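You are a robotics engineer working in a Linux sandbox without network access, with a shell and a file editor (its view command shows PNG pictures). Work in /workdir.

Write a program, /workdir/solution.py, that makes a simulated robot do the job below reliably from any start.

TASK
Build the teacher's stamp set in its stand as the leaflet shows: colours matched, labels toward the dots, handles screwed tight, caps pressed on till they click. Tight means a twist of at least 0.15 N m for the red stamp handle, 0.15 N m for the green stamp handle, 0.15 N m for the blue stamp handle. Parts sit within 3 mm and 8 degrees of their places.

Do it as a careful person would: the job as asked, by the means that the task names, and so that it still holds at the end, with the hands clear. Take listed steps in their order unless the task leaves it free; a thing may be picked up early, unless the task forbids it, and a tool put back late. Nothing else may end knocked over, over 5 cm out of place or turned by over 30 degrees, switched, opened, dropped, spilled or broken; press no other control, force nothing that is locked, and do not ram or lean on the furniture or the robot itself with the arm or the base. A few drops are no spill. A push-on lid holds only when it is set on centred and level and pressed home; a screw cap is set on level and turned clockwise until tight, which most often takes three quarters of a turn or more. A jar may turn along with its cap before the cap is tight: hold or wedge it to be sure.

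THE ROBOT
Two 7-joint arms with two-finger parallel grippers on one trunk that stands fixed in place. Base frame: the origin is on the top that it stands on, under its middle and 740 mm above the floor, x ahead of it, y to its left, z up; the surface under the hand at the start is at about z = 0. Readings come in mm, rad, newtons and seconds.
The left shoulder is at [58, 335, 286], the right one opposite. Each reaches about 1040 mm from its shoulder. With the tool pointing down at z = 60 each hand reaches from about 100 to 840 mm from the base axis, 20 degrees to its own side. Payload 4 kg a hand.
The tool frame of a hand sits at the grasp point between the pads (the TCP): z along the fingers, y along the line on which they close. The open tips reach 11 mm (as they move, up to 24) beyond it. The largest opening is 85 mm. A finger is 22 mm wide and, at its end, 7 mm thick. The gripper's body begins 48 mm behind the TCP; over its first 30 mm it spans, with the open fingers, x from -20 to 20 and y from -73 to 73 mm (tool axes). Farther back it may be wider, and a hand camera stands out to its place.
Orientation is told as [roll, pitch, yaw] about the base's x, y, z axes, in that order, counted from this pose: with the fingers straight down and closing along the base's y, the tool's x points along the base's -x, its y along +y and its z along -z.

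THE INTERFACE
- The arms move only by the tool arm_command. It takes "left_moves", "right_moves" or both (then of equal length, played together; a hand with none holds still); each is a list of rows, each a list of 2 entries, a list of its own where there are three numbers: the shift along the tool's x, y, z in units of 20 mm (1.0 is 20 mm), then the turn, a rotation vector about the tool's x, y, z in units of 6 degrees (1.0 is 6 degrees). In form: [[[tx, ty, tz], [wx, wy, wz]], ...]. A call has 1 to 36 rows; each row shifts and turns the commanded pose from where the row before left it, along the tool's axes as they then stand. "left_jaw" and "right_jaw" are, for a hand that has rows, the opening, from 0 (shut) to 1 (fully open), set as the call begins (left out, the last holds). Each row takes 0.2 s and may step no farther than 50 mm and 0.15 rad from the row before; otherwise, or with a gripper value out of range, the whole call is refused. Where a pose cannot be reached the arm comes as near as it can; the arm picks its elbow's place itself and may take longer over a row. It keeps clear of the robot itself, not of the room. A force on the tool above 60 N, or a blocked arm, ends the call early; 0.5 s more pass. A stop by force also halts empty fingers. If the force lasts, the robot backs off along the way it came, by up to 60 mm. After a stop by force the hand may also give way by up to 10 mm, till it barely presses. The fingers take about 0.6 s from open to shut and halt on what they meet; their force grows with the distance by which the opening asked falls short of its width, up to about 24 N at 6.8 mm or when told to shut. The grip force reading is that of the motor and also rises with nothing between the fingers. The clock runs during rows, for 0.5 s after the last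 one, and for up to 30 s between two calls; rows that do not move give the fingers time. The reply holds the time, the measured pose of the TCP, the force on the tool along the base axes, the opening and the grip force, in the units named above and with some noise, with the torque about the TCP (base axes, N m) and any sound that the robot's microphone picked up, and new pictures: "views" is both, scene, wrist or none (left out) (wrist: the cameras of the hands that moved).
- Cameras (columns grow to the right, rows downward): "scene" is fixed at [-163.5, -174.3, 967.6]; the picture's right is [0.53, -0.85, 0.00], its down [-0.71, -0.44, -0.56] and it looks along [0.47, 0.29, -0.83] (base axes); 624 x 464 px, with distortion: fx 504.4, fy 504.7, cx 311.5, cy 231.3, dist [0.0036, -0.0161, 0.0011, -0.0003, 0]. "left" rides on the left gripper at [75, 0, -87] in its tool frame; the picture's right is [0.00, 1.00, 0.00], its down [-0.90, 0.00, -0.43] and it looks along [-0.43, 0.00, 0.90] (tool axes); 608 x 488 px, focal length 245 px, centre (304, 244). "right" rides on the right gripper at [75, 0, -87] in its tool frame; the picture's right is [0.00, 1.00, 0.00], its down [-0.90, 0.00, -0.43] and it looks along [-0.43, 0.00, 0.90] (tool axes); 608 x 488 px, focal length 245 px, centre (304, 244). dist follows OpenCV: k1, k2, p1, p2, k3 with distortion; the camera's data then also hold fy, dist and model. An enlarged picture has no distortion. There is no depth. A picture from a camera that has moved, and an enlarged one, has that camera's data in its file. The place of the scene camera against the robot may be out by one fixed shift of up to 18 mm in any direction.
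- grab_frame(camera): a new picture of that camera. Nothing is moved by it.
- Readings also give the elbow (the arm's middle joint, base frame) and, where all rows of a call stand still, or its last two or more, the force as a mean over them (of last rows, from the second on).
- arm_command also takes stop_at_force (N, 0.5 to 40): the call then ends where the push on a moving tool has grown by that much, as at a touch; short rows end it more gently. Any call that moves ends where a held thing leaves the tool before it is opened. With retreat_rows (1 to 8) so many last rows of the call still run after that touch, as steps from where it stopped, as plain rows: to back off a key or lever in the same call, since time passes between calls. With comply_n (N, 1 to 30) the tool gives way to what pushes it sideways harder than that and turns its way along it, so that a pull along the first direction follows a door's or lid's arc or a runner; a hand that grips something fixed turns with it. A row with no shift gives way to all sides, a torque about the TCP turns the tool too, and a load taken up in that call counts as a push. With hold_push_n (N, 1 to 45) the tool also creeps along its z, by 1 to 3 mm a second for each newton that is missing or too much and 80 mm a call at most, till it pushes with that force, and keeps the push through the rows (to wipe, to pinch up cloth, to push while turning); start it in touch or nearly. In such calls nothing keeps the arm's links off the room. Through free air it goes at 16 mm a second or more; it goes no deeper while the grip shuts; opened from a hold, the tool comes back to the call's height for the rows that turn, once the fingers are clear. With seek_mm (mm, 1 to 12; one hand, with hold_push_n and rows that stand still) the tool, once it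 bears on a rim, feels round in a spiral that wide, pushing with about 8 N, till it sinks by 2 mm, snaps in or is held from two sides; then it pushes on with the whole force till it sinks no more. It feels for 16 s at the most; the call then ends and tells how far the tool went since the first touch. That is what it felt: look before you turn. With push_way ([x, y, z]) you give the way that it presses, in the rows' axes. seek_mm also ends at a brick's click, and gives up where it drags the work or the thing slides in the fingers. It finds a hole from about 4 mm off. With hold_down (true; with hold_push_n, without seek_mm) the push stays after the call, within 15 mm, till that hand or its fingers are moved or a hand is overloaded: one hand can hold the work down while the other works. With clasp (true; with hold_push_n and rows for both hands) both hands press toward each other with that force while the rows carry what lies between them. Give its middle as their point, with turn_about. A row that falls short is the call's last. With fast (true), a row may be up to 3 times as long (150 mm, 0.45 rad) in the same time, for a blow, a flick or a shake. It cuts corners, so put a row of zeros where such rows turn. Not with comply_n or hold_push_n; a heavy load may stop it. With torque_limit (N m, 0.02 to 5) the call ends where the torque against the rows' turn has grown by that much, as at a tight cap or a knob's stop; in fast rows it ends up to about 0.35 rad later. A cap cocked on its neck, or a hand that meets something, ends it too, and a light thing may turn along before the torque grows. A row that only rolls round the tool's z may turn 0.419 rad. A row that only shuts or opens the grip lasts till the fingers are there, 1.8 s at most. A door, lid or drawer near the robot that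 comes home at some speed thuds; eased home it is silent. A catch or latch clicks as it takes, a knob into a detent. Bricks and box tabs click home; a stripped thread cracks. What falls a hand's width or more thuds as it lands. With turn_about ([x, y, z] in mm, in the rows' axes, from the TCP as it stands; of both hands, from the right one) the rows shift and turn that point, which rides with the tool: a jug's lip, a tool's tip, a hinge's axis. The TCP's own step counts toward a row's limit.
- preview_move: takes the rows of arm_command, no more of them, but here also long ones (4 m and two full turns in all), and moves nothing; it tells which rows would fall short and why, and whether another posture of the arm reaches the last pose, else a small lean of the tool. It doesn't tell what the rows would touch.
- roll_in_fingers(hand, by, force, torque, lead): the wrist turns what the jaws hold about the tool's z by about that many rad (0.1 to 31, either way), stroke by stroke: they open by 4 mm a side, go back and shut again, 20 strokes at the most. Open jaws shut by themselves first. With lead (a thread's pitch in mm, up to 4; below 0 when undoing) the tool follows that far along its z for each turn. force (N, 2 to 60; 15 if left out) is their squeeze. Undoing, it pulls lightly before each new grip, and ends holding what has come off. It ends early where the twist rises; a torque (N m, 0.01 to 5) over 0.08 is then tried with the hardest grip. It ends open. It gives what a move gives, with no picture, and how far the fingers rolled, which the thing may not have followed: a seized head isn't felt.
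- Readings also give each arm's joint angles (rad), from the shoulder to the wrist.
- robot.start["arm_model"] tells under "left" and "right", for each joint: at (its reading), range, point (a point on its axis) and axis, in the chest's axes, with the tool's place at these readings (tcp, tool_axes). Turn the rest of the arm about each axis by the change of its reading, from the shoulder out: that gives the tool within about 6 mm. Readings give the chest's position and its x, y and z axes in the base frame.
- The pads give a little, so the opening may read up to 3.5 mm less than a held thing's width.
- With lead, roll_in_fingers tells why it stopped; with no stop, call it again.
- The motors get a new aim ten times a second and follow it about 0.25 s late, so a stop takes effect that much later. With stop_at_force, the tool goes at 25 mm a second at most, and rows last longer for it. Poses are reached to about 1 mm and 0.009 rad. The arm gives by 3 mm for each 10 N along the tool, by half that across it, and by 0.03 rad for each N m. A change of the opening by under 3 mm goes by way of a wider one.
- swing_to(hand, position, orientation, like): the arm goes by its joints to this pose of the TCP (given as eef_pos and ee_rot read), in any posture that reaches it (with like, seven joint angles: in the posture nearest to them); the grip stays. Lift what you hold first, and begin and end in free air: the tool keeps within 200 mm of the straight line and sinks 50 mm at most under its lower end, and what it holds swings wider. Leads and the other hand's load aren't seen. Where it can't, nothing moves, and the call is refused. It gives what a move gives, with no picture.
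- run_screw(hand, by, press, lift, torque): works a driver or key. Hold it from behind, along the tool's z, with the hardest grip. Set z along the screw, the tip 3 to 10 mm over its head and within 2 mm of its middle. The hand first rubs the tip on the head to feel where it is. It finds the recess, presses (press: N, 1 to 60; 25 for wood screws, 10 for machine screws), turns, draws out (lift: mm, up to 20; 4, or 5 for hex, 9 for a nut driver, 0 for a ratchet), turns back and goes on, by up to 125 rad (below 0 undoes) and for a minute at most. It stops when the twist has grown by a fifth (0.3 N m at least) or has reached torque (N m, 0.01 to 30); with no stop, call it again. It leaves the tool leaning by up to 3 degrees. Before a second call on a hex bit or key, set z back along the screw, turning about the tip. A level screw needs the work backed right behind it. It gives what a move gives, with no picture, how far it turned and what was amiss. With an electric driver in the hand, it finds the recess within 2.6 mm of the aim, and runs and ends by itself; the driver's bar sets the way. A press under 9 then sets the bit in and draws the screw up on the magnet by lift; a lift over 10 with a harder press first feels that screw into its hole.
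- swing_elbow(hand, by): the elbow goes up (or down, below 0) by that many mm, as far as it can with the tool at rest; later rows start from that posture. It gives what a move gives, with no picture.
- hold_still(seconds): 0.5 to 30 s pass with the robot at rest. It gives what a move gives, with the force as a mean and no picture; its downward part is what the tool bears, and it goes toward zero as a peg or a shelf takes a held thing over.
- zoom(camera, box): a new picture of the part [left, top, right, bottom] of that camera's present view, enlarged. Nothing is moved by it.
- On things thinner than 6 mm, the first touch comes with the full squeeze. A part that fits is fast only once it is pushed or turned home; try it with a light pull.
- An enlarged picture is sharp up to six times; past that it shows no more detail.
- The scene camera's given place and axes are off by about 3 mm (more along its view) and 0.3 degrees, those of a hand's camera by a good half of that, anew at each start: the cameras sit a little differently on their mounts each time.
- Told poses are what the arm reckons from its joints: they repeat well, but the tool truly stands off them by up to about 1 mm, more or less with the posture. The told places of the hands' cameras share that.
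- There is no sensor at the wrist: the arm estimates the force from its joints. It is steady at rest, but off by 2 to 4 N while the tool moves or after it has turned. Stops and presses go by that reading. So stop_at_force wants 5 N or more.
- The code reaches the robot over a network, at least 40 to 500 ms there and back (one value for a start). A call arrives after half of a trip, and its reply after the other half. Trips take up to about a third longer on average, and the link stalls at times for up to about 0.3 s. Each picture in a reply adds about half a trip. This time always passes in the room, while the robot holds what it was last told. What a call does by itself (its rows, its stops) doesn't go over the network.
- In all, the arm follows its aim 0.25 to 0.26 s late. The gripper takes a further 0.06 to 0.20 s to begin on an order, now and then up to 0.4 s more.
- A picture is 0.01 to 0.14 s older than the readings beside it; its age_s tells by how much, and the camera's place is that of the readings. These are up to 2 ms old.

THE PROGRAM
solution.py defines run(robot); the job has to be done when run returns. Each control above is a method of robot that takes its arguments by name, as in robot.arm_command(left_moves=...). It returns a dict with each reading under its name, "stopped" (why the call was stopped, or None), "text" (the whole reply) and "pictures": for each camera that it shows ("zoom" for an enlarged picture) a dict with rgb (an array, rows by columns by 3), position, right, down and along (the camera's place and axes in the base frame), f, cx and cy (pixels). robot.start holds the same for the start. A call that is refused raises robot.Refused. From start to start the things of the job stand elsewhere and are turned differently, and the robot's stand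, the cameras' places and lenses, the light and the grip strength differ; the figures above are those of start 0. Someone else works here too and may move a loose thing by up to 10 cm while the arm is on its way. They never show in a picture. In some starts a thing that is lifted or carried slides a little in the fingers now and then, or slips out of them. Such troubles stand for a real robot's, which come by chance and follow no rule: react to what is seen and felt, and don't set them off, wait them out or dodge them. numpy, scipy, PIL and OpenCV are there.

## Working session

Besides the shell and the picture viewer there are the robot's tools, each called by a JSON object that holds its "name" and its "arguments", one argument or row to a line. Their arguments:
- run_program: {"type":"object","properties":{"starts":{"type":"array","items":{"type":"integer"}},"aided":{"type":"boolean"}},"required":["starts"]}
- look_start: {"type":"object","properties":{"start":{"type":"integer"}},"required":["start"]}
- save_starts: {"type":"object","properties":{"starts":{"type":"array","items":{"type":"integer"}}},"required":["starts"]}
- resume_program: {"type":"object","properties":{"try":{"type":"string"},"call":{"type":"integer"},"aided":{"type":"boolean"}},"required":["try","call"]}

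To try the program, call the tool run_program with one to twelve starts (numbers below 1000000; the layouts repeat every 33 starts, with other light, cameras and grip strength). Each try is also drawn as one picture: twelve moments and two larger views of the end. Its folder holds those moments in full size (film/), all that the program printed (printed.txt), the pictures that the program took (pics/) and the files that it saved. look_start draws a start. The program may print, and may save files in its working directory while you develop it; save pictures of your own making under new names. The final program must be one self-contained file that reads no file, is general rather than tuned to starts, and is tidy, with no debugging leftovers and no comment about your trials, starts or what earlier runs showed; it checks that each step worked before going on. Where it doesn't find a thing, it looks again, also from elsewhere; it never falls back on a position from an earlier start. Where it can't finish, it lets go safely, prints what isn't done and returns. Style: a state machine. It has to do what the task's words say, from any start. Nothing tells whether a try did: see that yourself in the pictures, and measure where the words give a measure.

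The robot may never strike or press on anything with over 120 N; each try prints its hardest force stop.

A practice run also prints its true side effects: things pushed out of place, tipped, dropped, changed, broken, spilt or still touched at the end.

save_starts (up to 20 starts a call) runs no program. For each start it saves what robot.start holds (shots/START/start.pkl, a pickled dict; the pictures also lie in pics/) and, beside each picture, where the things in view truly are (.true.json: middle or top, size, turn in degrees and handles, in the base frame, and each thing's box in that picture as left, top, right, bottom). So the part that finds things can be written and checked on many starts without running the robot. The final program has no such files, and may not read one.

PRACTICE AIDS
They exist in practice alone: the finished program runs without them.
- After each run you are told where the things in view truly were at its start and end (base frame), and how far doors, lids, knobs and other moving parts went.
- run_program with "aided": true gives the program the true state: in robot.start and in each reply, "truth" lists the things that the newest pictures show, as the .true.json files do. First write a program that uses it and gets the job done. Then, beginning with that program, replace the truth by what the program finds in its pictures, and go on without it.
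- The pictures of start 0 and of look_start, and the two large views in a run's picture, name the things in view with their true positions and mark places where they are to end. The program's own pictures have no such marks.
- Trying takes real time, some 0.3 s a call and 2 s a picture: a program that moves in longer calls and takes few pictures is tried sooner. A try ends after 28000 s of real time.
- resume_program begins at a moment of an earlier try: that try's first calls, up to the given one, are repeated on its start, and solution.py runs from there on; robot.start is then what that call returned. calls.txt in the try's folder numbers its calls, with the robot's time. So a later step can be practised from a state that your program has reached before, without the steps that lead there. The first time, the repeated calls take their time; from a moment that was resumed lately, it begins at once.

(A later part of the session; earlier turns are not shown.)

{"name": "run_program", "arguments": {
  "starts": [155,157,159,160,161,164,134,173,143,152,158,146],
  "aided": true
}}

```text
start 155: the program ran to its end; ended at 2344 s after 1199 calls; force stops 0; side effects: none; picture: runs/020_start155/film.png
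truly, at the start (base frame, mm): stamp stand middle [413.0, 69.0, 15.0], turned 170.0 degrees; red stamp die middle [579.0, 138.0, 21.0], turned -167.0 degrees; red stamp mount middle [606.0, -126.0, 10.0], turned -5.0 degrees; green stamp die middle [781.0, -106.0, 21.0], turned -8.0 degrees; green stamp mount middle [725.0, -33.0, 14.0], turned 3.0 degrees; blue stamp die middle [757.0, 132.0, 25.0], turned -134.0 degrees; blue stamp mount middle [571.0, 36.0, 10.0], turned 146.0 degrees; small ink pad middle [222.0, -78.0, 11.0], turned -176.0 degrees; red stamp handle middle [519.0, -104.0, 26.0], turned -56.0 degrees; red picture cap middle [136.0, 264.0, 6.0], turned -51.0 degrees; green stamp handle middle [336.0, -100.0, 26.0], turned 70.0 degrees; green picture cap middle [271.0, 91.0, 14.0], turned 54.0 degrees; blue stamp handle middle [108.0, 107.0, 34.0], turned 78.0 degrees; blue picture cap middle [271.0, 155.0, 10.0], turned -40.0 degrees; stamp set leaflet middle [416.0, 295.0, 133.0], turned 1.0 degrees; handle board middle [200.0, 50.0, 10.0], turned 0.0 degrees
truly, at the end (base frame, mm): stamp stand middle [411.0, 68.0, 15.0], turned 171.0 degrees; red stamp die middle [444.0, 10.0, 43.0], turned 171.0 degrees; red stamp mount middle [443.0, 10.0, 43.0], turned 171.0 degrees; green stamp die middle [362.0, 20.0, 47.0], turned -8.0 degrees; green stamp mount middle [362.0, 20.0, 48.0], turned 172.0 degrees; blue stamp die middle [458.0, 93.0, 43.0], turned -9.0 degrees; blue stamp mount middle [457.0, 93.0, 43.0], turned 171.0 degrees; small ink pad middle [447.0, -132.0, 11.0], turned -180.0 degrees; red stamp handle middle [444.0, 10.0, 79.0], turned -152.0 degrees; red picture cap middle [444.0, 10.0, 105.0], turned -21.0 degrees; green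 stamp handle middle [366.0, 13.0, 83.0], turned 79.0 degrees; green picture cap middle [368.0, 8.0, 108.0], turned -21.0 degrees; blue stamp handle middle [458.0, 93.0, 79.0], turned 70.0 degrees; blue picture cap middle [458.0, 93.0, 105.0], turned -50.0 degrees; stamp set leaflet middle [416.0, 295.0, 133.0], turned 1.0 degrees; handle board middle [200.0, 45.0, 10.0], turned -1.0 degrees
truly, parts that move: copier power switch turns from 0 (shut) to 50 (open) degrees: 50 at the start, 50 to 50 on the way, 50 at the end
Not done: the ink pad is not in its place.

start 157: the program ran to its end; ended at 1325 s after 671 calls; force stops 0; side effects: none; picture: runs/020_start157/film.png
truly, at the start (base frame, mm): stamp stand middle [330.0, 185.0, 15.0], turned -90.0 degrees; red stamp die middle [304.0, 61.0, 21.0], turned -53.0 degrees; red stamp mount middle [552.0, -104.0, 10.0], turned 131.0 degrees; green stamp die middle [453.0, 219.0, 21.0], turned 169.0 degrees; green stamp mount middle [205.0, 31.0, 10.0], turned 22.0 degrees; blue stamp die middle [417.0, -109.0, 25.0], turned 101.0 degrees; blue stamp mount middle [396.0, 38.0, 10.0], turned 108.0 degrees; small ink pad middle [247.0, 448.0, 17.0], turned -90.0 degrees; red stamp handle middle [525.0, 416.0, 26.0], turned 31.0 degrees; red picture cap middle [315.0, 561.0, 6.0], turned -70.0 degrees; green stamp handle middle [426.0, 410.0, 34.0], turned -156.0 degrees; green picture cap middle [459.0, 92.0, 6.0], turned 110.0 degrees; blue stamp handle middle [377.0, 531.0, 26.0], turned -105.0 degrees; blue picture cap middle [309.0, 477.0, 14.0], turned 24.0 degrees; die tray middle [355.0, -115.0, 6.0], turned 0.0 degrees; stamp set leaflet middle [602.0, 167.0, 133.0], turned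 -90.0 degrees
truly, at the end (base frame, mm): stamp stand middle [330.0, 179.0, 15.0], turned -90.0 degrees; red stamp mount middle [382.0, 220.0, 43.0], turned -89.0 degrees; green stamp mount middle [381.0, 136.0, 43.0], turned -90.0 degrees; blue stamp mount middle [298.0, 221.0, 43.0], turned -90.0 degrees; small ink pad middle [289.0, 137.0, 33.0], turned 180.0 degrees; red stamp handle middle [382.0, 220.0, 79.0], turned -112.0 degrees; red picture cap middle [382.0, 220.0, 105.0], turned -143.0 degrees; green stamp handle middle [381.0, 136.0, 79.0], turned 25.0 degrees; green picture cap middle [381.0, 136.0, 105.0], turned 122.0 degrees; blue stamp handle middle [298.0, 221.0, 79.0], turned 115.0 degrees; blue picture cap middle [298.0, 221.0, 105.0], turned -67.0 degrees; blue printed t-shirt middle [415.0, -337.0, 37.0], its own corners (two of the hem, then the upper outer ends) [[335.0, -345.0, 6.0], [408.0, -328.0, 5.0], [461.0, -437.0, 5.0], [359.0, -267.0, 5.0]], the middle of its top edge [507.0, -361.0, 6.0], 20% lying open; shirt tub middle [420.0, -350.0, 45.0], turned -90.0 degrees; handle board middle [350.0, 400.0, 10.0], turned -90.0 degrees; die tray middle [354.0, -115.0, 6.0], turned 0.0 degrees
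The stamp set is built.

start 159: the program ran to its end; ended at 1757 s after 846 calls; force stops 0; side effects: none; picture: runs/020_start159/film.png
truly, at the start (base frame, mm): stamp stand middle [230.0, 135.0, 15.0], turned -90.0 degrees; red stamp die middle [108.0, -74.0, 21.0], turned -18.0 degrees; red stamp mount middle [123.0, 7.0, 10.0], turned -27.0 degrees; green stamp die middle [167.0, -105.0, 25.0], turned -90.0 degrees; green stamp mount middle [235.0, -16.0, 10.0], turned 3.0 degrees; blue stamp die middle [181.0, -188.0, 25.0], turned -175.0 degrees; blue stamp mount middle [315.0, -207.0, 14.0], turned 19.0 degrees; small ink pad middle [231.0, 263.0, 19.0], turned 114.0 degrees; red stamp handle middle [309.0, 487.0, 26.0], turned 68.0 degrees; red picture cap middle [138.0, 291.0, 6.0], turned -147.0 degrees; blue stamp handle middle [361.0, 298.0, 26.0], turned -1.0 degrees; stamp set leaflet middle [500.0, 137.0, 133.0], turned -89.0 degrees; copier power switch middle [758.0, 410.0, 185.0], turned to 50.0 degrees (shut 0.0, open 50.0); handle board middle [250.0, 350.0, 10.0], turned -90.0 degrees; die tray middle [255.0, -165.0, 6.0], turned 0.0 degrees
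truly, at the end (base frame, mm): stamp stand middle [231.0, 131.0, 15.0], turned -90.0 degrees; red stamp mount middle [283.0, 173.0, 43.0], turned -89.0 degrees; green stamp mount middle [283.0, 90.0, 43.0], turned -90.0 degrees; blue stamp mount middle [199.0, 174.0, 43.0], turned -90.0 degrees; small ink pad middle [190.0, 89.0, 33.0], turned 90.0 degrees; red stamp handle middle [283.0, 173.0, 79.0], turned -53.0 degrees; red picture cap middle [283.0, 173.0, 105.0], turned -115.0 degrees; green stamp handle middle [283.0, 90.0, 79.0], turned 65.0 degrees; green picture cap middle [283.0, 90.0, 105.0], turned 78.0 degrees; blue stamp handle middle [200.0, 174.0, 79.0], turned -110.0 degrees; blue picture cap middle [200.0, 174.0, 105.0], turned 114.0 degrees; blue printed t-shirt middle [315.0, -387.0, 37.0], its own corners (two of the hem, then the upper outer ends) [[235.0, -395.0, 6.0], [308.0, -378.0, 5.0], [361.0, -487.0, 5.0], [259.0, -317.0, 5.0]], the middle of its top edge [407.0, -411.0, 6.0], 20% lying open; shirt tub middle [320.0, -400.0, 45.0], turned -90.0 degrees; copier power switch middle [758.0, 410.0, 185.0], turned to 50.0 degrees (shut 0.0, open 50.0); die tray middle [255.0, -165.0, 6.0], turned 0.0 degrees; handle board middle [250.0, 350.0, 10.0], turned -90.0 degrees
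truly, parts that move: copier power switch turns from 0 (shut) to 50 (open) degrees: 50 at the start, 50 to 50 on the way, 50 at the end
The stamp set is built.

start 160: the program ran to its end; ended at 1315 s after 642 calls; force stops 0; side effects: none; picture: runs/020_start160/film.png
truly, at the start (base frame, mm): stamp stand middle [428.0, -45.0, 15.0], turned 166.0 degrees; red stamp die middle [585.0, 67.0, 21.0], turned -16.0 degrees; red stamp mount middle [763.0, 229.0, 10.0], turned -44.0 degrees; green stamp die middle [770.0, 67.0, 25.0], turned 156.0 degrees; green stamp mount middle [694.0, -1.0, 14.0], turned -141.0 degrees; blue stamp die middle [677.0, 76.0, 25.0], turned -132.0 degrees; blue stamp mount middle [805.0, -172.0, 10.0], turned -9.0 degrees; small ink pad middle [164.0, -33.0, 19.0], turned -179.0 degrees; red stamp handle middle [476.0, 152.0, 26.0], turned 152.0 degrees; red picture cap middle [282.0, 53.0, 14.0], turned -53.0 degrees; green stamp handle middle [157.0, 138.0, 34.0], turned -112.0 degrees; green picture cap middle [179.0, 266.0, 6.0], turned -79.0 degrees; blue stamp handle middle [240.0, -121.0, 26.0], turned 42.0 degrees; blue picture cap middle [109.0, 16.0, 14.0], turned 59.0 degrees; stamp set leaflet middle [448.0, 294.0, 133.0], turned 0.0 degrees; handle board middle [200.0, 50.0, 10.0], turned 0.0 degrees
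truly, at the end (base frame, mm): stamp stand middle [427.0, -44.0, 15.0], turned 166.0 degrees; red stamp mount middle [454.0, -104.0, 43.0], turned 165.0 degrees; green stamp mount middle [372.0, -83.0, 43.0], turned 166.0 degrees; blue stamp mount middle [476.0, -23.0, 43.0], turned 166.0 degrees; small ink pad middle [396.0, 5.0, 33.0], turned 166.0 degrees; red stamp handle middle [454.0, -104.0, 79.0], turned 82.0 degrees; red picture cap middle [454.0, -104.0, 105.0], turned -135.0 degrees; green stamp handle middle [373.0, -83.0, 79.0], turned -129.0 degrees; green picture cap middle [373.0, -83.0, 105.0], turned -5.0 degrees; blue stamp handle middle [475.0, -23.0, 79.0], turned -15.0 degrees; blue picture cap middle [475.0, -23.0, 105.0], turned 21.0 degrees; stamp set leaflet middle [448.0, 294.0, 133.0], turned 0.0 degrees
truly, parts that move: copier power switch turns from 0 (shut) to 50 (open) degrees: 50 at the start, 50 to 50 on the way, 50 at the end
The stamp set is built.

start 161: the program ran to its end; ended at 2072 s after 1339 calls; force stops 1, the hardest at 60 N; side effects: none; picture: runs/020_start161/film.png
truly, at the start (base frame, mm): stamp stand middle [230.0, 185.0, 15.0], turned -90.0 degrees; red stamp die middle [108.0, -197.0, 21.0], turned -102.0 degrees; red stamp mount middle [238.0, -1.0, 10.0], turned -92.0 degrees; green stamp die middle [317.0, 49.0, 21.0], turned 10.0 degrees; green stamp mount middle [6.0, -111.0, 10.0], turned 119.0 degrees; blue stamp die middle [267.0, -116.0, 25.0], turned 26.0 degrees; blue stamp mount middle [133.0, 35.0, 10.0], turned 93.0 degrees; small ink pad middle [167.0, 311.0, 19.0], turned 177.0 degrees; red stamp handle middle [358.0, 183.0, 26.0], turned -125.0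 degrees; red picture cap middle [360.0, 243.0, 6.0], turned -43.0 degrees; green stamp handle middle [196.0, 477.0, 34.0], turned -159.0 degrees; green picture cap middle [237.0, 571.0, 6.0], turned -37.0 degrees; blue stamp handle middle [467.0, 411.0, 26.0], turned -169.0 degrees; blue picture cap middle [320.0, 576.0, 6.0], turned -131.0 degrees; stamp set leaflet middle [499.0, 149.0, 133.0], turned -91.0 degrees; die tray middle [255.0, -115.0, 6.0], turned 0.0 degrees
truly, at the end (base frame, mm): stamp stand middle [227.0, 177.0, 15.0], turned -93.0 degrees; red stamp die middle [282.0, 217.0, 43.0], turned -92.0 degrees; red stamp mount middle [282.0, 217.0, 44.0], turned -93.0 degrees; green stamp die middle [277.0, 133.0, 43.0], turned 87.0 degrees; green stamp mount middle [276.0, 134.0, 44.0], turned -93.0 degrees; blue stamp die middle [198.0, 222.0, 43.0], turned 87.0 degrees; blue stamp mount middle [199.0, 221.0, 44.0], turned -93.0 degrees; small ink pad middle [167.0, 311.0, 19.0], turned 177.0 degrees; red stamp handle middle [328.0, 187.0, 14.0], turned -37.0 degrees; red picture cap middle [326.0, 262.0, 6.0], turned 5.0 degrees; green stamp handle middle [196.0, 477.0, 34.0], turned -159.0 degrees; green picture cap middle [237.0, 571.0, 6.0], turned -37.0 degrees; blue stamp handle middle [520.0, -157.0, 26.0], turned 82.0 degrees; blue picture cap middle [320.0, 576.0, 6.0], turned -131.0 degrees; blue printed t-shirt middle [315.0, -337.0, 37.0], its own corners (two of the hem, then the upper outer ends) [[235.0, -345.0, 6.0], [308.0, -328.0, 5.0], [361.0, -437.0, 5.0], [259.0, -267.0, 5.0]], the middle of its top edge [407.0, -361.0, 6.0], 20% lying open; shirt tub middle [320.0, -350.0, 45.0], turned -90.0 degrees
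truly, parts that move: copier power switch turns from 0 (shut) to 50 (open) degrees: 50 at the start, 50 to 50 on the way, 50 at the end
Not done: the blue handle is not in its place; the green handle is not in its place; the red handle is not in its place; the blue cap is not in its place; the green cap is not in its place; the red cap is not in its place; the ink pad is not in its place.

start 164: the program ran to its end; ended at 1469 s after 768 calls; force stops 0; side effects: none; picture: runs/020_start164/film.png
truly, at the start (base frame, mm): stamp stand middle [415.0, 30.0, 15.0], turned 0.0 degrees; red stamp die middle [713.0, 102.0, 25.0], turned 40.0 degrees; red stamp mount middle [686.0, -23.0, 14.0], turned 26.0 degrees; green stamp die middle [767.0, -24.0, 25.0], turned -29.0 degrees; green stamp mount middle [769.0, -126.0, 10.0], turned -91.0 degrees; blue stamp die middle [606.0, -202.0, 21.0], turned 116.0 degrees; blue stamp mount middle [570.0, 33.0, 10.0], turned -121.0 degrees; small ink pad middle [194.0, 143.0, 19.0], turned -109.0 degrees; red stamp handle middle [178.0, -12.0, 34.0], turned -43.0 degrees; red picture cap middle [164.0, -67.0, 6.0], turned 53.0 degrees; green stamp handle middle [500.0, 153.0, 26.0], turned -17.0 degrees; green picture cap middle [264.0, -2.0, 14.0], turned -75.0 degrees; blue stamp handle middle [106.0, 231.0, 26.0], turned -131.0 degrees; blue picture cap middle [262.0, -51.0, 12.0], turned 67.0 degrees; stamp set leaflet middle [383.0, 290.0, 133.0], turned 0.0 degrees; handle board middle [200.0, 50.0, 10.0], turned 0.0 degrees
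truly, at the end (base frame, mm): stamp stand middle [410.0, 29.0, 15.0], turned -1.0 degrees; red stamp mount middle [369.0, 82.0, 43.0], turned 0.0 degrees; green stamp mount middle [453.0, 81.0, 43.0], turned 0.0 degrees; blue stamp mount middle [368.0, -1.0, 43.0], turned -1.0 degrees; small ink pad middle [451.0, -13.0, 33.0], turned -91.0 degrees; red stamp handle middle [369.0, 81.0, 79.0], turned 30.0 degrees; red picture cap middle [369.0, 81.0, 105.0], turned 99.0 degrees; green stamp handle middle [453.0, 80.0, 79.0], turned -18.0 degrees; green picture cap middle [453.0, 80.0, 105.0], turned -131.0 degrees; blue stamp handle middle [368.0, -2.0, 79.0], turned -65.0 degrees; blue picture cap middle [368.0, -2.0, 105.0], turned 116.0 degrees; stamp set leaflet middle [383.0, 290.0, 133.0], turned 0.0 degrees
truly, parts that move: copier power switch turns from 0 (shut) to 50 (open) degrees: 50 at the start, 50 to 50 on the way, 50 at the end
The stamp set is built.

start 134: the program ran to its end; ended at 1396 s after 699 calls; force stops 0; side effects: none; picture: runs/020_start134/film.png
truly, at the start (base frame, mm): stamp stand middle [456.0, -5.0, 15.0], turned -90.0 degrees; red stamp die middle [662.0, -1.0, 25.0], turned -122.0 degrees; red stamp mount middle [737.0, 106.0, 14.0], turned -158.0 degrees; green stamp die middle [716.0, 240.0, 21.0], turned 35.0 degrees; green stamp mount middle [589.0, 113.0, 10.0], turned -149.0 degrees; blue stamp die middle [769.0, 43.0, 25.0], turned -88.0 degrees; blue stamp mount middle [649.0, -95.0, 10.0], turned 0.0 degrees; small ink pad middle [92.0, -58.0, 17.0], turned -134.0 degrees; red stamp handle middle [261.0, 23.0, 34.0], turned -105.0 degrees; red picture cap middle [133.0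, 236.0, 6.0], turned 53.0 degrees; green stamp handle middle [318.0, -50.0, 16.0], turned -107.0 degrees; green picture cap middle [484.0, 154.0, 6.0], turned 76.0 degrees; blue stamp handle middle [164.0, 25.0, 34.0], turned -144.0 degrees; stamp set leaflet middle [437.0, 303.0, 133.0], turned 0.0 degrees; handle board middle [204.0, 31.0, 10.0], turned 1.0 degrees; copier power switch middle [141.0, 558.0, 185.0], turned to 50.0 degrees (shut 0.0, open 50.0)
truly, at the end (base frame, mm): stamp stand middle [452.0, -4.0, 15.0], turned -90.0 degrees; red stamp mount middle [504.0, 39.0, 43.0], turned -90.0 degrees; green stamp mount middle [504.0, -45.0, 43.0], turned -90.0 degrees; blue stamp mount middle [420.0, 39.0, 43.0], turned -89.0 degrees; small ink pad middle [412.0, -45.0, 33.0], turned -90.0 degrees; red stamp handle middle [504.0, 39.0, 79.0], turned -120.0 degrees; red picture cap middle [504.0, 39.0, 105.0], turned 75.0 degrees; green stamp handle middle [504.0, -46.0, 79.0], turned -20.0 degrees; green picture cap middle [504.0, -46.0, 105.0], turned 7.0 degrees; blue stamp handle middle [420.0, 39.0, 79.0], turned -50.0 degrees; blue picture cap middle [420.0, 39.0, 105.0], turned 143.0 degrees; stamp set leaflet middle [437.0, 303.0, 133.0], turned 0.0 degrees
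truly, parts that move: copier power switch turns from 0 (shut) to 50 (open) degrees: 50 at the start, 50 to 50 on the way, 50 at the end
The stamp set is built.

start 173: the program ran to its end; ended at 1424 s after 720 calls; force stops 0; side effects: none; picture: runs/020_start173/film.png
truly, at the start (base frame, mm): stamp stand middle [412.0, 21.0, 15.0], turned 0.0 degrees; red stamp die middle [626.0, -138.0, 21.0], turned 78.0 degrees; red stamp mount middle [709.0, 120.0, 14.0], turned 33.0 degrees; green stamp die middle [697.0, -183.0, 21.0], turned -71.0 degrees; green stamp mount middle [545.0, -77.0, 10.0], turned 138.0 degrees; blue stamp die middle [768.0, -136.0, 21.0], turned 38.0 degrees; blue stamp mount middle [706.0, 49.0, 14.0], turned 99.0 degrees; small ink pad middle [200.0, 44.0, 19.0], turned -140.0 degrees; red stamp handle middle [165.0, 275.0, 14.0], turned 22.0 degrees; red picture cap middle [250.0, -127.0, 6.0], turned 175.0 degrees; green stamp handle middle [318.0, -122.0, 26.0], turned 51.0 degrees; green picture cap middle [572.0, 93.0, 6.0], turned -167.0 degrees; blue stamp handle middle [297.0, -29.0, 34.0], turned 163.0 degrees; stamp set leaflet middle [395.0, 280.0, 133.0], turned -7.0 degrees; handle board middle [200.0, 50.0, 10.0], turned 0.0 degrees; die tray middle [715.0, 55.0, 6.0], turned 90.0 degrees
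truly, at the end (base frame, mm): stamp stand middle [412.0, 16.0, 15.0], turned -1.0 degrees; red stamp die middle [371.0, 69.0, 43.0], turned 178.0 degrees; red stamp mount middle [370.0, 69.0, 43.0], turned -2.0 degrees; green stamp die middle [455.0, 67.0, 43.0], turned 0.0 degrees; green stamp mount middle [455.0, 66.0, 43.0], turned 0.0 degrees; small ink pad middle [200.0, 44.0, 19.0], turned -140.0 degrees; red stamp handle middle [371.0, 69.0, 79.0], turned 113.0 degrees; red picture cap middle [250.0, -127.0, 6.0], turned 175.0 degrees; green stamp handle middle [455.0, 67.0, 79.0], turned 6.0 degrees; green picture cap middle [570.0, 96.0, 6.0], turned -167.0 degrees; die tray middle [715.0, 55.0, 6.0], turned 90.0 degrees; stamp set leaflet middle [415.0, 314.0, 133.0], turned -14.0 degrees; blue printed t-shirt middle [937.0, 115.0, 37.0], its own corners (two of the hem, then the upper outer ends) [[945.0, 35.0, 6.0], [929.0, 108.0, 5.0], [1037.0, 161.0, 5.0], [867.0, 59.0, 5.0]], the middle of its top edge [961.0, 207.0, 6.0], 20% lying open; handle board middle [200.0, 50.0, 10.0], turned 0.0 degrees; shirt tub middle [950.0, 120.0, 45.0], turned 0.0 degrees
truly, parts that move: copier power switch turns from 0 (shut) to 50 (open) degrees: 50 at the start, 50 to 50 on the way, 50 at the end
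Not done: the green cap is not in its place; the red cap is not in its place; the ink pad is not in its place.

start 143: the program ran to its end; ended at 1386 s after 690 calls; force stops 0; side effects: none; picture: runs/020_start143/film.png
truly, at the start (base frame, mm): stamp stand middle [415.0, 30.0, 15.0], turned 0.0 degrees; red stamp die middle [582.0, 84.0, 21.0], turned -167.0 degrees; red stamp mount middle [778.0, 235.0, 10.0], turned -91.0 degrees; green stamp die middle [678.0, 30.0, 25.0], turned -162.0 degrees; green stamp mount middle [735.0, -211.0, 10.0], turned 90.0 degrees; blue stamp die middle [557.0, 10.0, 21.0], turned -170.0 degrees; blue stamp mount middle [709.0, 104.0, 14.0], turned -8.0 degrees; small ink pad middle [282.0, -37.0, 19.0], turned 112.0 degrees; red stamp handle middle [396.0, -119.0, 26.0], turned -93.0 degrees; red picture cap middle [323.0, -172.0, 6.0], turned -7.0 degrees; green stamp handle middle [269.0, 164.0, 26.0], turned -96.0 degrees; green picture cap middle [210.0, -64.0, 6.0], turned -149.0 degrees; blue stamp handle middle [157.0, 319.0, 26.0], turned 75.0 degrees; blue picture cap middle [153.0, 97.0, 14.0], turned 107.0 degrees; stamp set leaflet middle [440.0, 290.0, 133.0], turned 0.0 degrees; die tray middle [715.0, 55.0, 6.0], turned 90.0 degrees
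truly, at the end (base frame, mm): stamp stand middle [411.0, 25.0, 15.0], turned 0.0 degrees; red stamp mount middle [368.0, 76.0, 43.0], turned 2.0 degrees; green stamp mount middle [453.0, 76.0, 43.0], turned 2.0 degrees; blue stamp mount middle [370.0, -8.0, 43.0], turned 1.0 degrees; small ink pad middle [453.0, -16.0, 33.0], turned -90.0 degrees; red stamp handle middle [369.0, 76.0, 79.0], turned -147.0 degrees; red picture cap middle [369.0, 76.0, 105.0], turned -74.0 degrees; green stamp handle middle [452.0, 77.0, 79.0], turned 159.0 degrees; green picture cap middle [452.0, 77.0, 105.0], turned -88.0 degrees; blue stamp handle middle [369.0, -8.0, 79.0], turned -43.0 degrees; blue picture cap middle [369.0, -8.0, 105.0], turned 170.0 degrees; stamp set leaflet middle [456.0, 323.0, 133.0], turned -7.0 degrees
truly, parts that move: copier power switch turns from 0 (shut) to 50 (open) degrees: 50 at the start, 50 to 50 on the way, 50 at the end
The stamp set is built.

start 152: the program ran to its end; ended at 2213 s after 1003 calls; force stops 0; side effects: none; picture: runs/020_start152/film.png
truly, at the start (base frame, mm): stamp stand middle [152.0, -110.0, 15.0], turned -7.0 degrees; red stamp die middle [155.0, -261.0, 21.0], turned 147.0 degrees; red stamp mount middle [55.0, -422.0, 10.0], turned -43.0 degrees; green stamp die middle [223.0, -269.0, 21.0], turned 164.0 degrees; green stamp mount middle [174.0, -402.0, 14.0], turned -119.0 degrees; blue stamp die middle [446.0, -428.0, 21.0], turned 177.0 degrees; blue stamp mount middle [248.0, -423.0, 14.0], turned 128.0 degrees; small ink pad middle [228.0, 252.0, 11.0], turned 84.0 degrees; red stamp handle middle [447.0, 178.0, 26.0], turned 66.0 degrees; red picture cap middle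 [363.0, 45.0, 6.0], turned 50.0 degrees; green stamp handle middle [280.0, 52.0, 34.0], turned -166.0 degrees; green picture cap middle [165.0, 178.0, 14.0], turned 8.0 degrees; blue stamp handle middle [284.0, 143.0, 34.0], turned 4.0 degrees; blue picture cap middle [86.0, 19.0, 6.0], turned 116.0 degrees; stamp set leaflet middle [490.0, -140.0, 133.0], turned -90.0 degrees; blue printed t-shirt middle [316.0, -637.0, 37.0], its own corners (two of the hem, then the upper outer ends) [[235.0, -645.0, 6.0], [308.0, -628.0, 5.0], [361.0, -737.0, 5.0], [259.0, -567.0, 5.0]], the middle of its top edge [407.0, -661.0, 6.0], 20% lying open
truly, at the end (base frame, mm): stamp stand middle [148.0, -110.0, 15.0], turned -7.0 degrees; red stamp mount middle [113.0, -54.0, 43.0], turned -7.0 degrees; green stamp mount middle [198.0, -64.0, 43.0], turned -8.0 degrees; blue stamp mount middle [102.0, -136.0, 43.0], turned -7.0 degrees; small ink pad middle [184.0, -155.0, 33.0], turned 173.0 degrees; red stamp handle middle [113.0, -53.0, 79.0], turned -122.0 degrees; red picture cap middle [113.0, -53.0, 105.0], turned -52.0 degrees; green stamp handle middle [197.0, -64.0, 79.0], turned -126.0 degrees; green picture cap middle [197.0, -64.0, 105.0], turned -19.0 degrees; blue stamp handle middle [102.0, -136.0, 79.0], turned -6.0 degrees; blue picture cap middle [102.0, -136.0, 105.0], turned -152.0 degrees; stamp set leaflet middle [490.0, -140.0, 133.0], turned -90.0 degrees; die tray middle [255.0, -415.0, 6.0], turned 0.0 degrees
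truly, parts that move: copier power switch turns from 0 (shut) to 50 (open) degrees: 50 at the start, 50 to 50 on the way, 50 at the end
The stamp set is built.

start 158: the program ran to its end; ended at 1743 s after 944 calls; force stops 0; side effects: none; picture: runs/020_start158/film.png
truly, at the start (base frame, mm): stamp stand middle [415.0, 30.0, 15.0], turned 0.0 degrees; red stamp die middle [472.0, -106.0, 21.0], turned 179.0 degrees; red stamp mount middle [725.0, -119.0, 10.0], turned -61.0 degrees; green stamp die middle [726.0, 149.0, 25.0], turned -168.0 degrees; green stamp mount middle [695.0, 24.0, 14.0], turned -125.0 degrees; blue stamp die middle [561.0, -37.0, 21.0], turned 135.0 degrees; blue stamp mount middle [860.0, -104.0, 10.0], turned -62.0 degrees; small ink pad middle [68.0, 93.0, 15.0], turned 168.0 degrees; red stamp handle middle [430.0, -245.0, 26.0], turned 177.0 degrees; red picture cap middle [101.0, -39.0, 11.0], turned 142.0 degrees; green stamp handle middle [142.0, 281.0, 26.0], turned -86.0 degrees; green picture cap middle [207.0, -17.0, 14.0], turned -137.0 degrees; blue stamp handle middle [69.0, 31.0, 14.0], turned 111.0 degrees; blue picture cap middle [231.0, -79.0, 6.0], turned 123.0 degrees; stamp set leaflet middle [461.0, 294.0, 133.0], turned 0.0 degrees; die tray middle [715.0, 55.0, 6.0], turned 90.0 degrees
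truly, at the end (base frame, mm): stamp stand middle [415.0, 30.0, 15.0], turned 0.0 degrees; red stamp mount middle [372.0, 82.0, 43.0], turned 1.0 degrees; green stamp mount middle [457.0, 82.0, 43.0], turned 1.0 degrees; blue stamp mount middle [373.0, -2.0, 43.0], turned 1.0 degrees; small ink pad middle [457.0, -11.0, 33.0], turned 90.0 degrees; red stamp handle middle [373.0, 82.0, 79.0], turned -98.0 degrees; red picture cap middle [373.0, 82.0, 105.0], turned 136.0 degrees; green stamp handle middle [457.0, 82.0, 79.0], turned -86.0 degrees; green picture cap middle [457.0, 82.0, 105.0], turned -158.0 degrees; blue stamp handle middle [373.0, -2.0, 79.0], turned -90.0 degrees; blue picture cap middle [373.0, -2.0, 105.0], turned 168.0 degrees; stamp set leaflet middle [461.0, 294.0, 133.0], turned 0.0 degrees
truly, parts that move: copier power switch turns from 0 (shut) to 50 (open) degrees: 50 at the start, 50 to 50 on the way, 50 at the end
The stamp set is built.

start 146: the program ran to its end; ended at 1496 s after 698 calls; force stops 0; side effects: none; picture: runs/020_start146/film.png
truly, at the start (base frame, mm): stamp stand middle [307.0, 187.0, 15.0], turned -91.0 degrees; red stamp die middle [261.0, -132.0, 25.0], turned -56.0 degrees; red stamp mount middle [143.0, -187.0, 10.0], turned -54.0 degrees; green stamp die middle [376.0, 40.0, 21.0], turned 94.0 degrees; green stamp mount middle [103.0, -35.0, 10.0], turned 91.0 degrees; blue stamp die middle [297.0, 15.0, 21.0], turned 36.0 degrees; blue stamp mount middle [203.0, 13.0, 10.0], turned 174.0 degrees; small ink pad middle [240.0, 356.0, 17.0], turned -126.0 degrees; red stamp handle middle [471.0, 328.0, 14.0], turned 71.0 degrees; red picture cap middle [367.0, 573.0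, 6.0], turned -62.0 degrees; green stamp handle middle [523.0, 529.0, 26.0], turned -83.0 degrees; green picture cap middle [444.0, 467.0, 14.0], turned 91.0 degrees; blue stamp handle middle [395.0, 448.0, 34.0], turned 83.0 degrees; blue picture cap middle [454.0, 418.0, 11.0], turned -118.0 degrees; stamp set leaflet middle [597.0, 149.0, 133.0], turned -90.0 degrees; die tray middle [355.0, -115.0, 6.0], turned 0.0 degrees
truly, at the end (base frame, mm): stamp stand middle [307.0, 184.0, 15.0], turned -91.0 degrees; red stamp mount middle [359.0, 226.0, 43.0], turned -90.0 degrees; green stamp mount middle [358.0, 141.0, 43.0], turned -91.0 degrees; blue stamp mount middle [277.0, 226.0, 43.0], turned -91.0 degrees; small ink pad middle [266.0, 143.0, 33.0], turned -91.0 degrees; red stamp handle middle [360.0, 225.0, 79.0], turned 110.0 degrees; red picture cap middle [360.0, 225.0, 105.0], turned -158.0 degrees; green stamp handle middle [358.0, 141.0, 79.0], turned -124.0 degrees; green picture cap middle [358.0, 141.0, 105.0], turned 2.0 degrees; blue stamp handle middle [276.0, 227.0, 79.0], turned -61.0 degrees; blue picture cap middle [276.0, 227.0, 105.0], turned -170.0 degrees; blue printed t-shirt middle [415.0, -337.0, 37.0], its own corners (two of the hem, then the upper outer ends) [[335.0, -345.0, 6.0], [408.0, -329.0, 5.0], [461.0, -437.0, 5.0], [359.0, -267.0, 5.0]], the middle of its top edge [507.0, -361.0, 6.0], 20% lying open; shirt tub middle [420.0, -350.0, 45.0], turned -90.0 degrees; handle board middle [350.0, 400.0, 10.0], turned -90.0 degrees; die tray middle [355.0, -115.0, 6.0], turned 0.0 degrees
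The stamp set is built.
```

```bash
cd /workdir; ls; wc -l src/*.py
```

```text
__pycache__
build.sh
cache.py
dev
dv.py
ed.py
ev.py
fe.py
hv.py
ik.py
ins.py
lg.sh
main.py
maps.py
mont.py
ol.py
pics
pm.py
replay.py
runs
shots
slides.py
snap.py
solution.py
src
src_v1
src_v2
src_v3
src_v4
src_v5
st.py
stands.py
start0
tr.py
tr2.py
v
xl.py
    94 src/10_base.py
    30 src/15_hand.py
   220 src/20_arm.py
   114 src/30_view.py
    42 src/40_stereo.py
   100 src/45_edges.py
    85 src/50_stand.py
   323 src/55_parts.py
   244 src/60_world.py
   339 src/70_plan.py
   538 src/80_job.py
  2129 total
```

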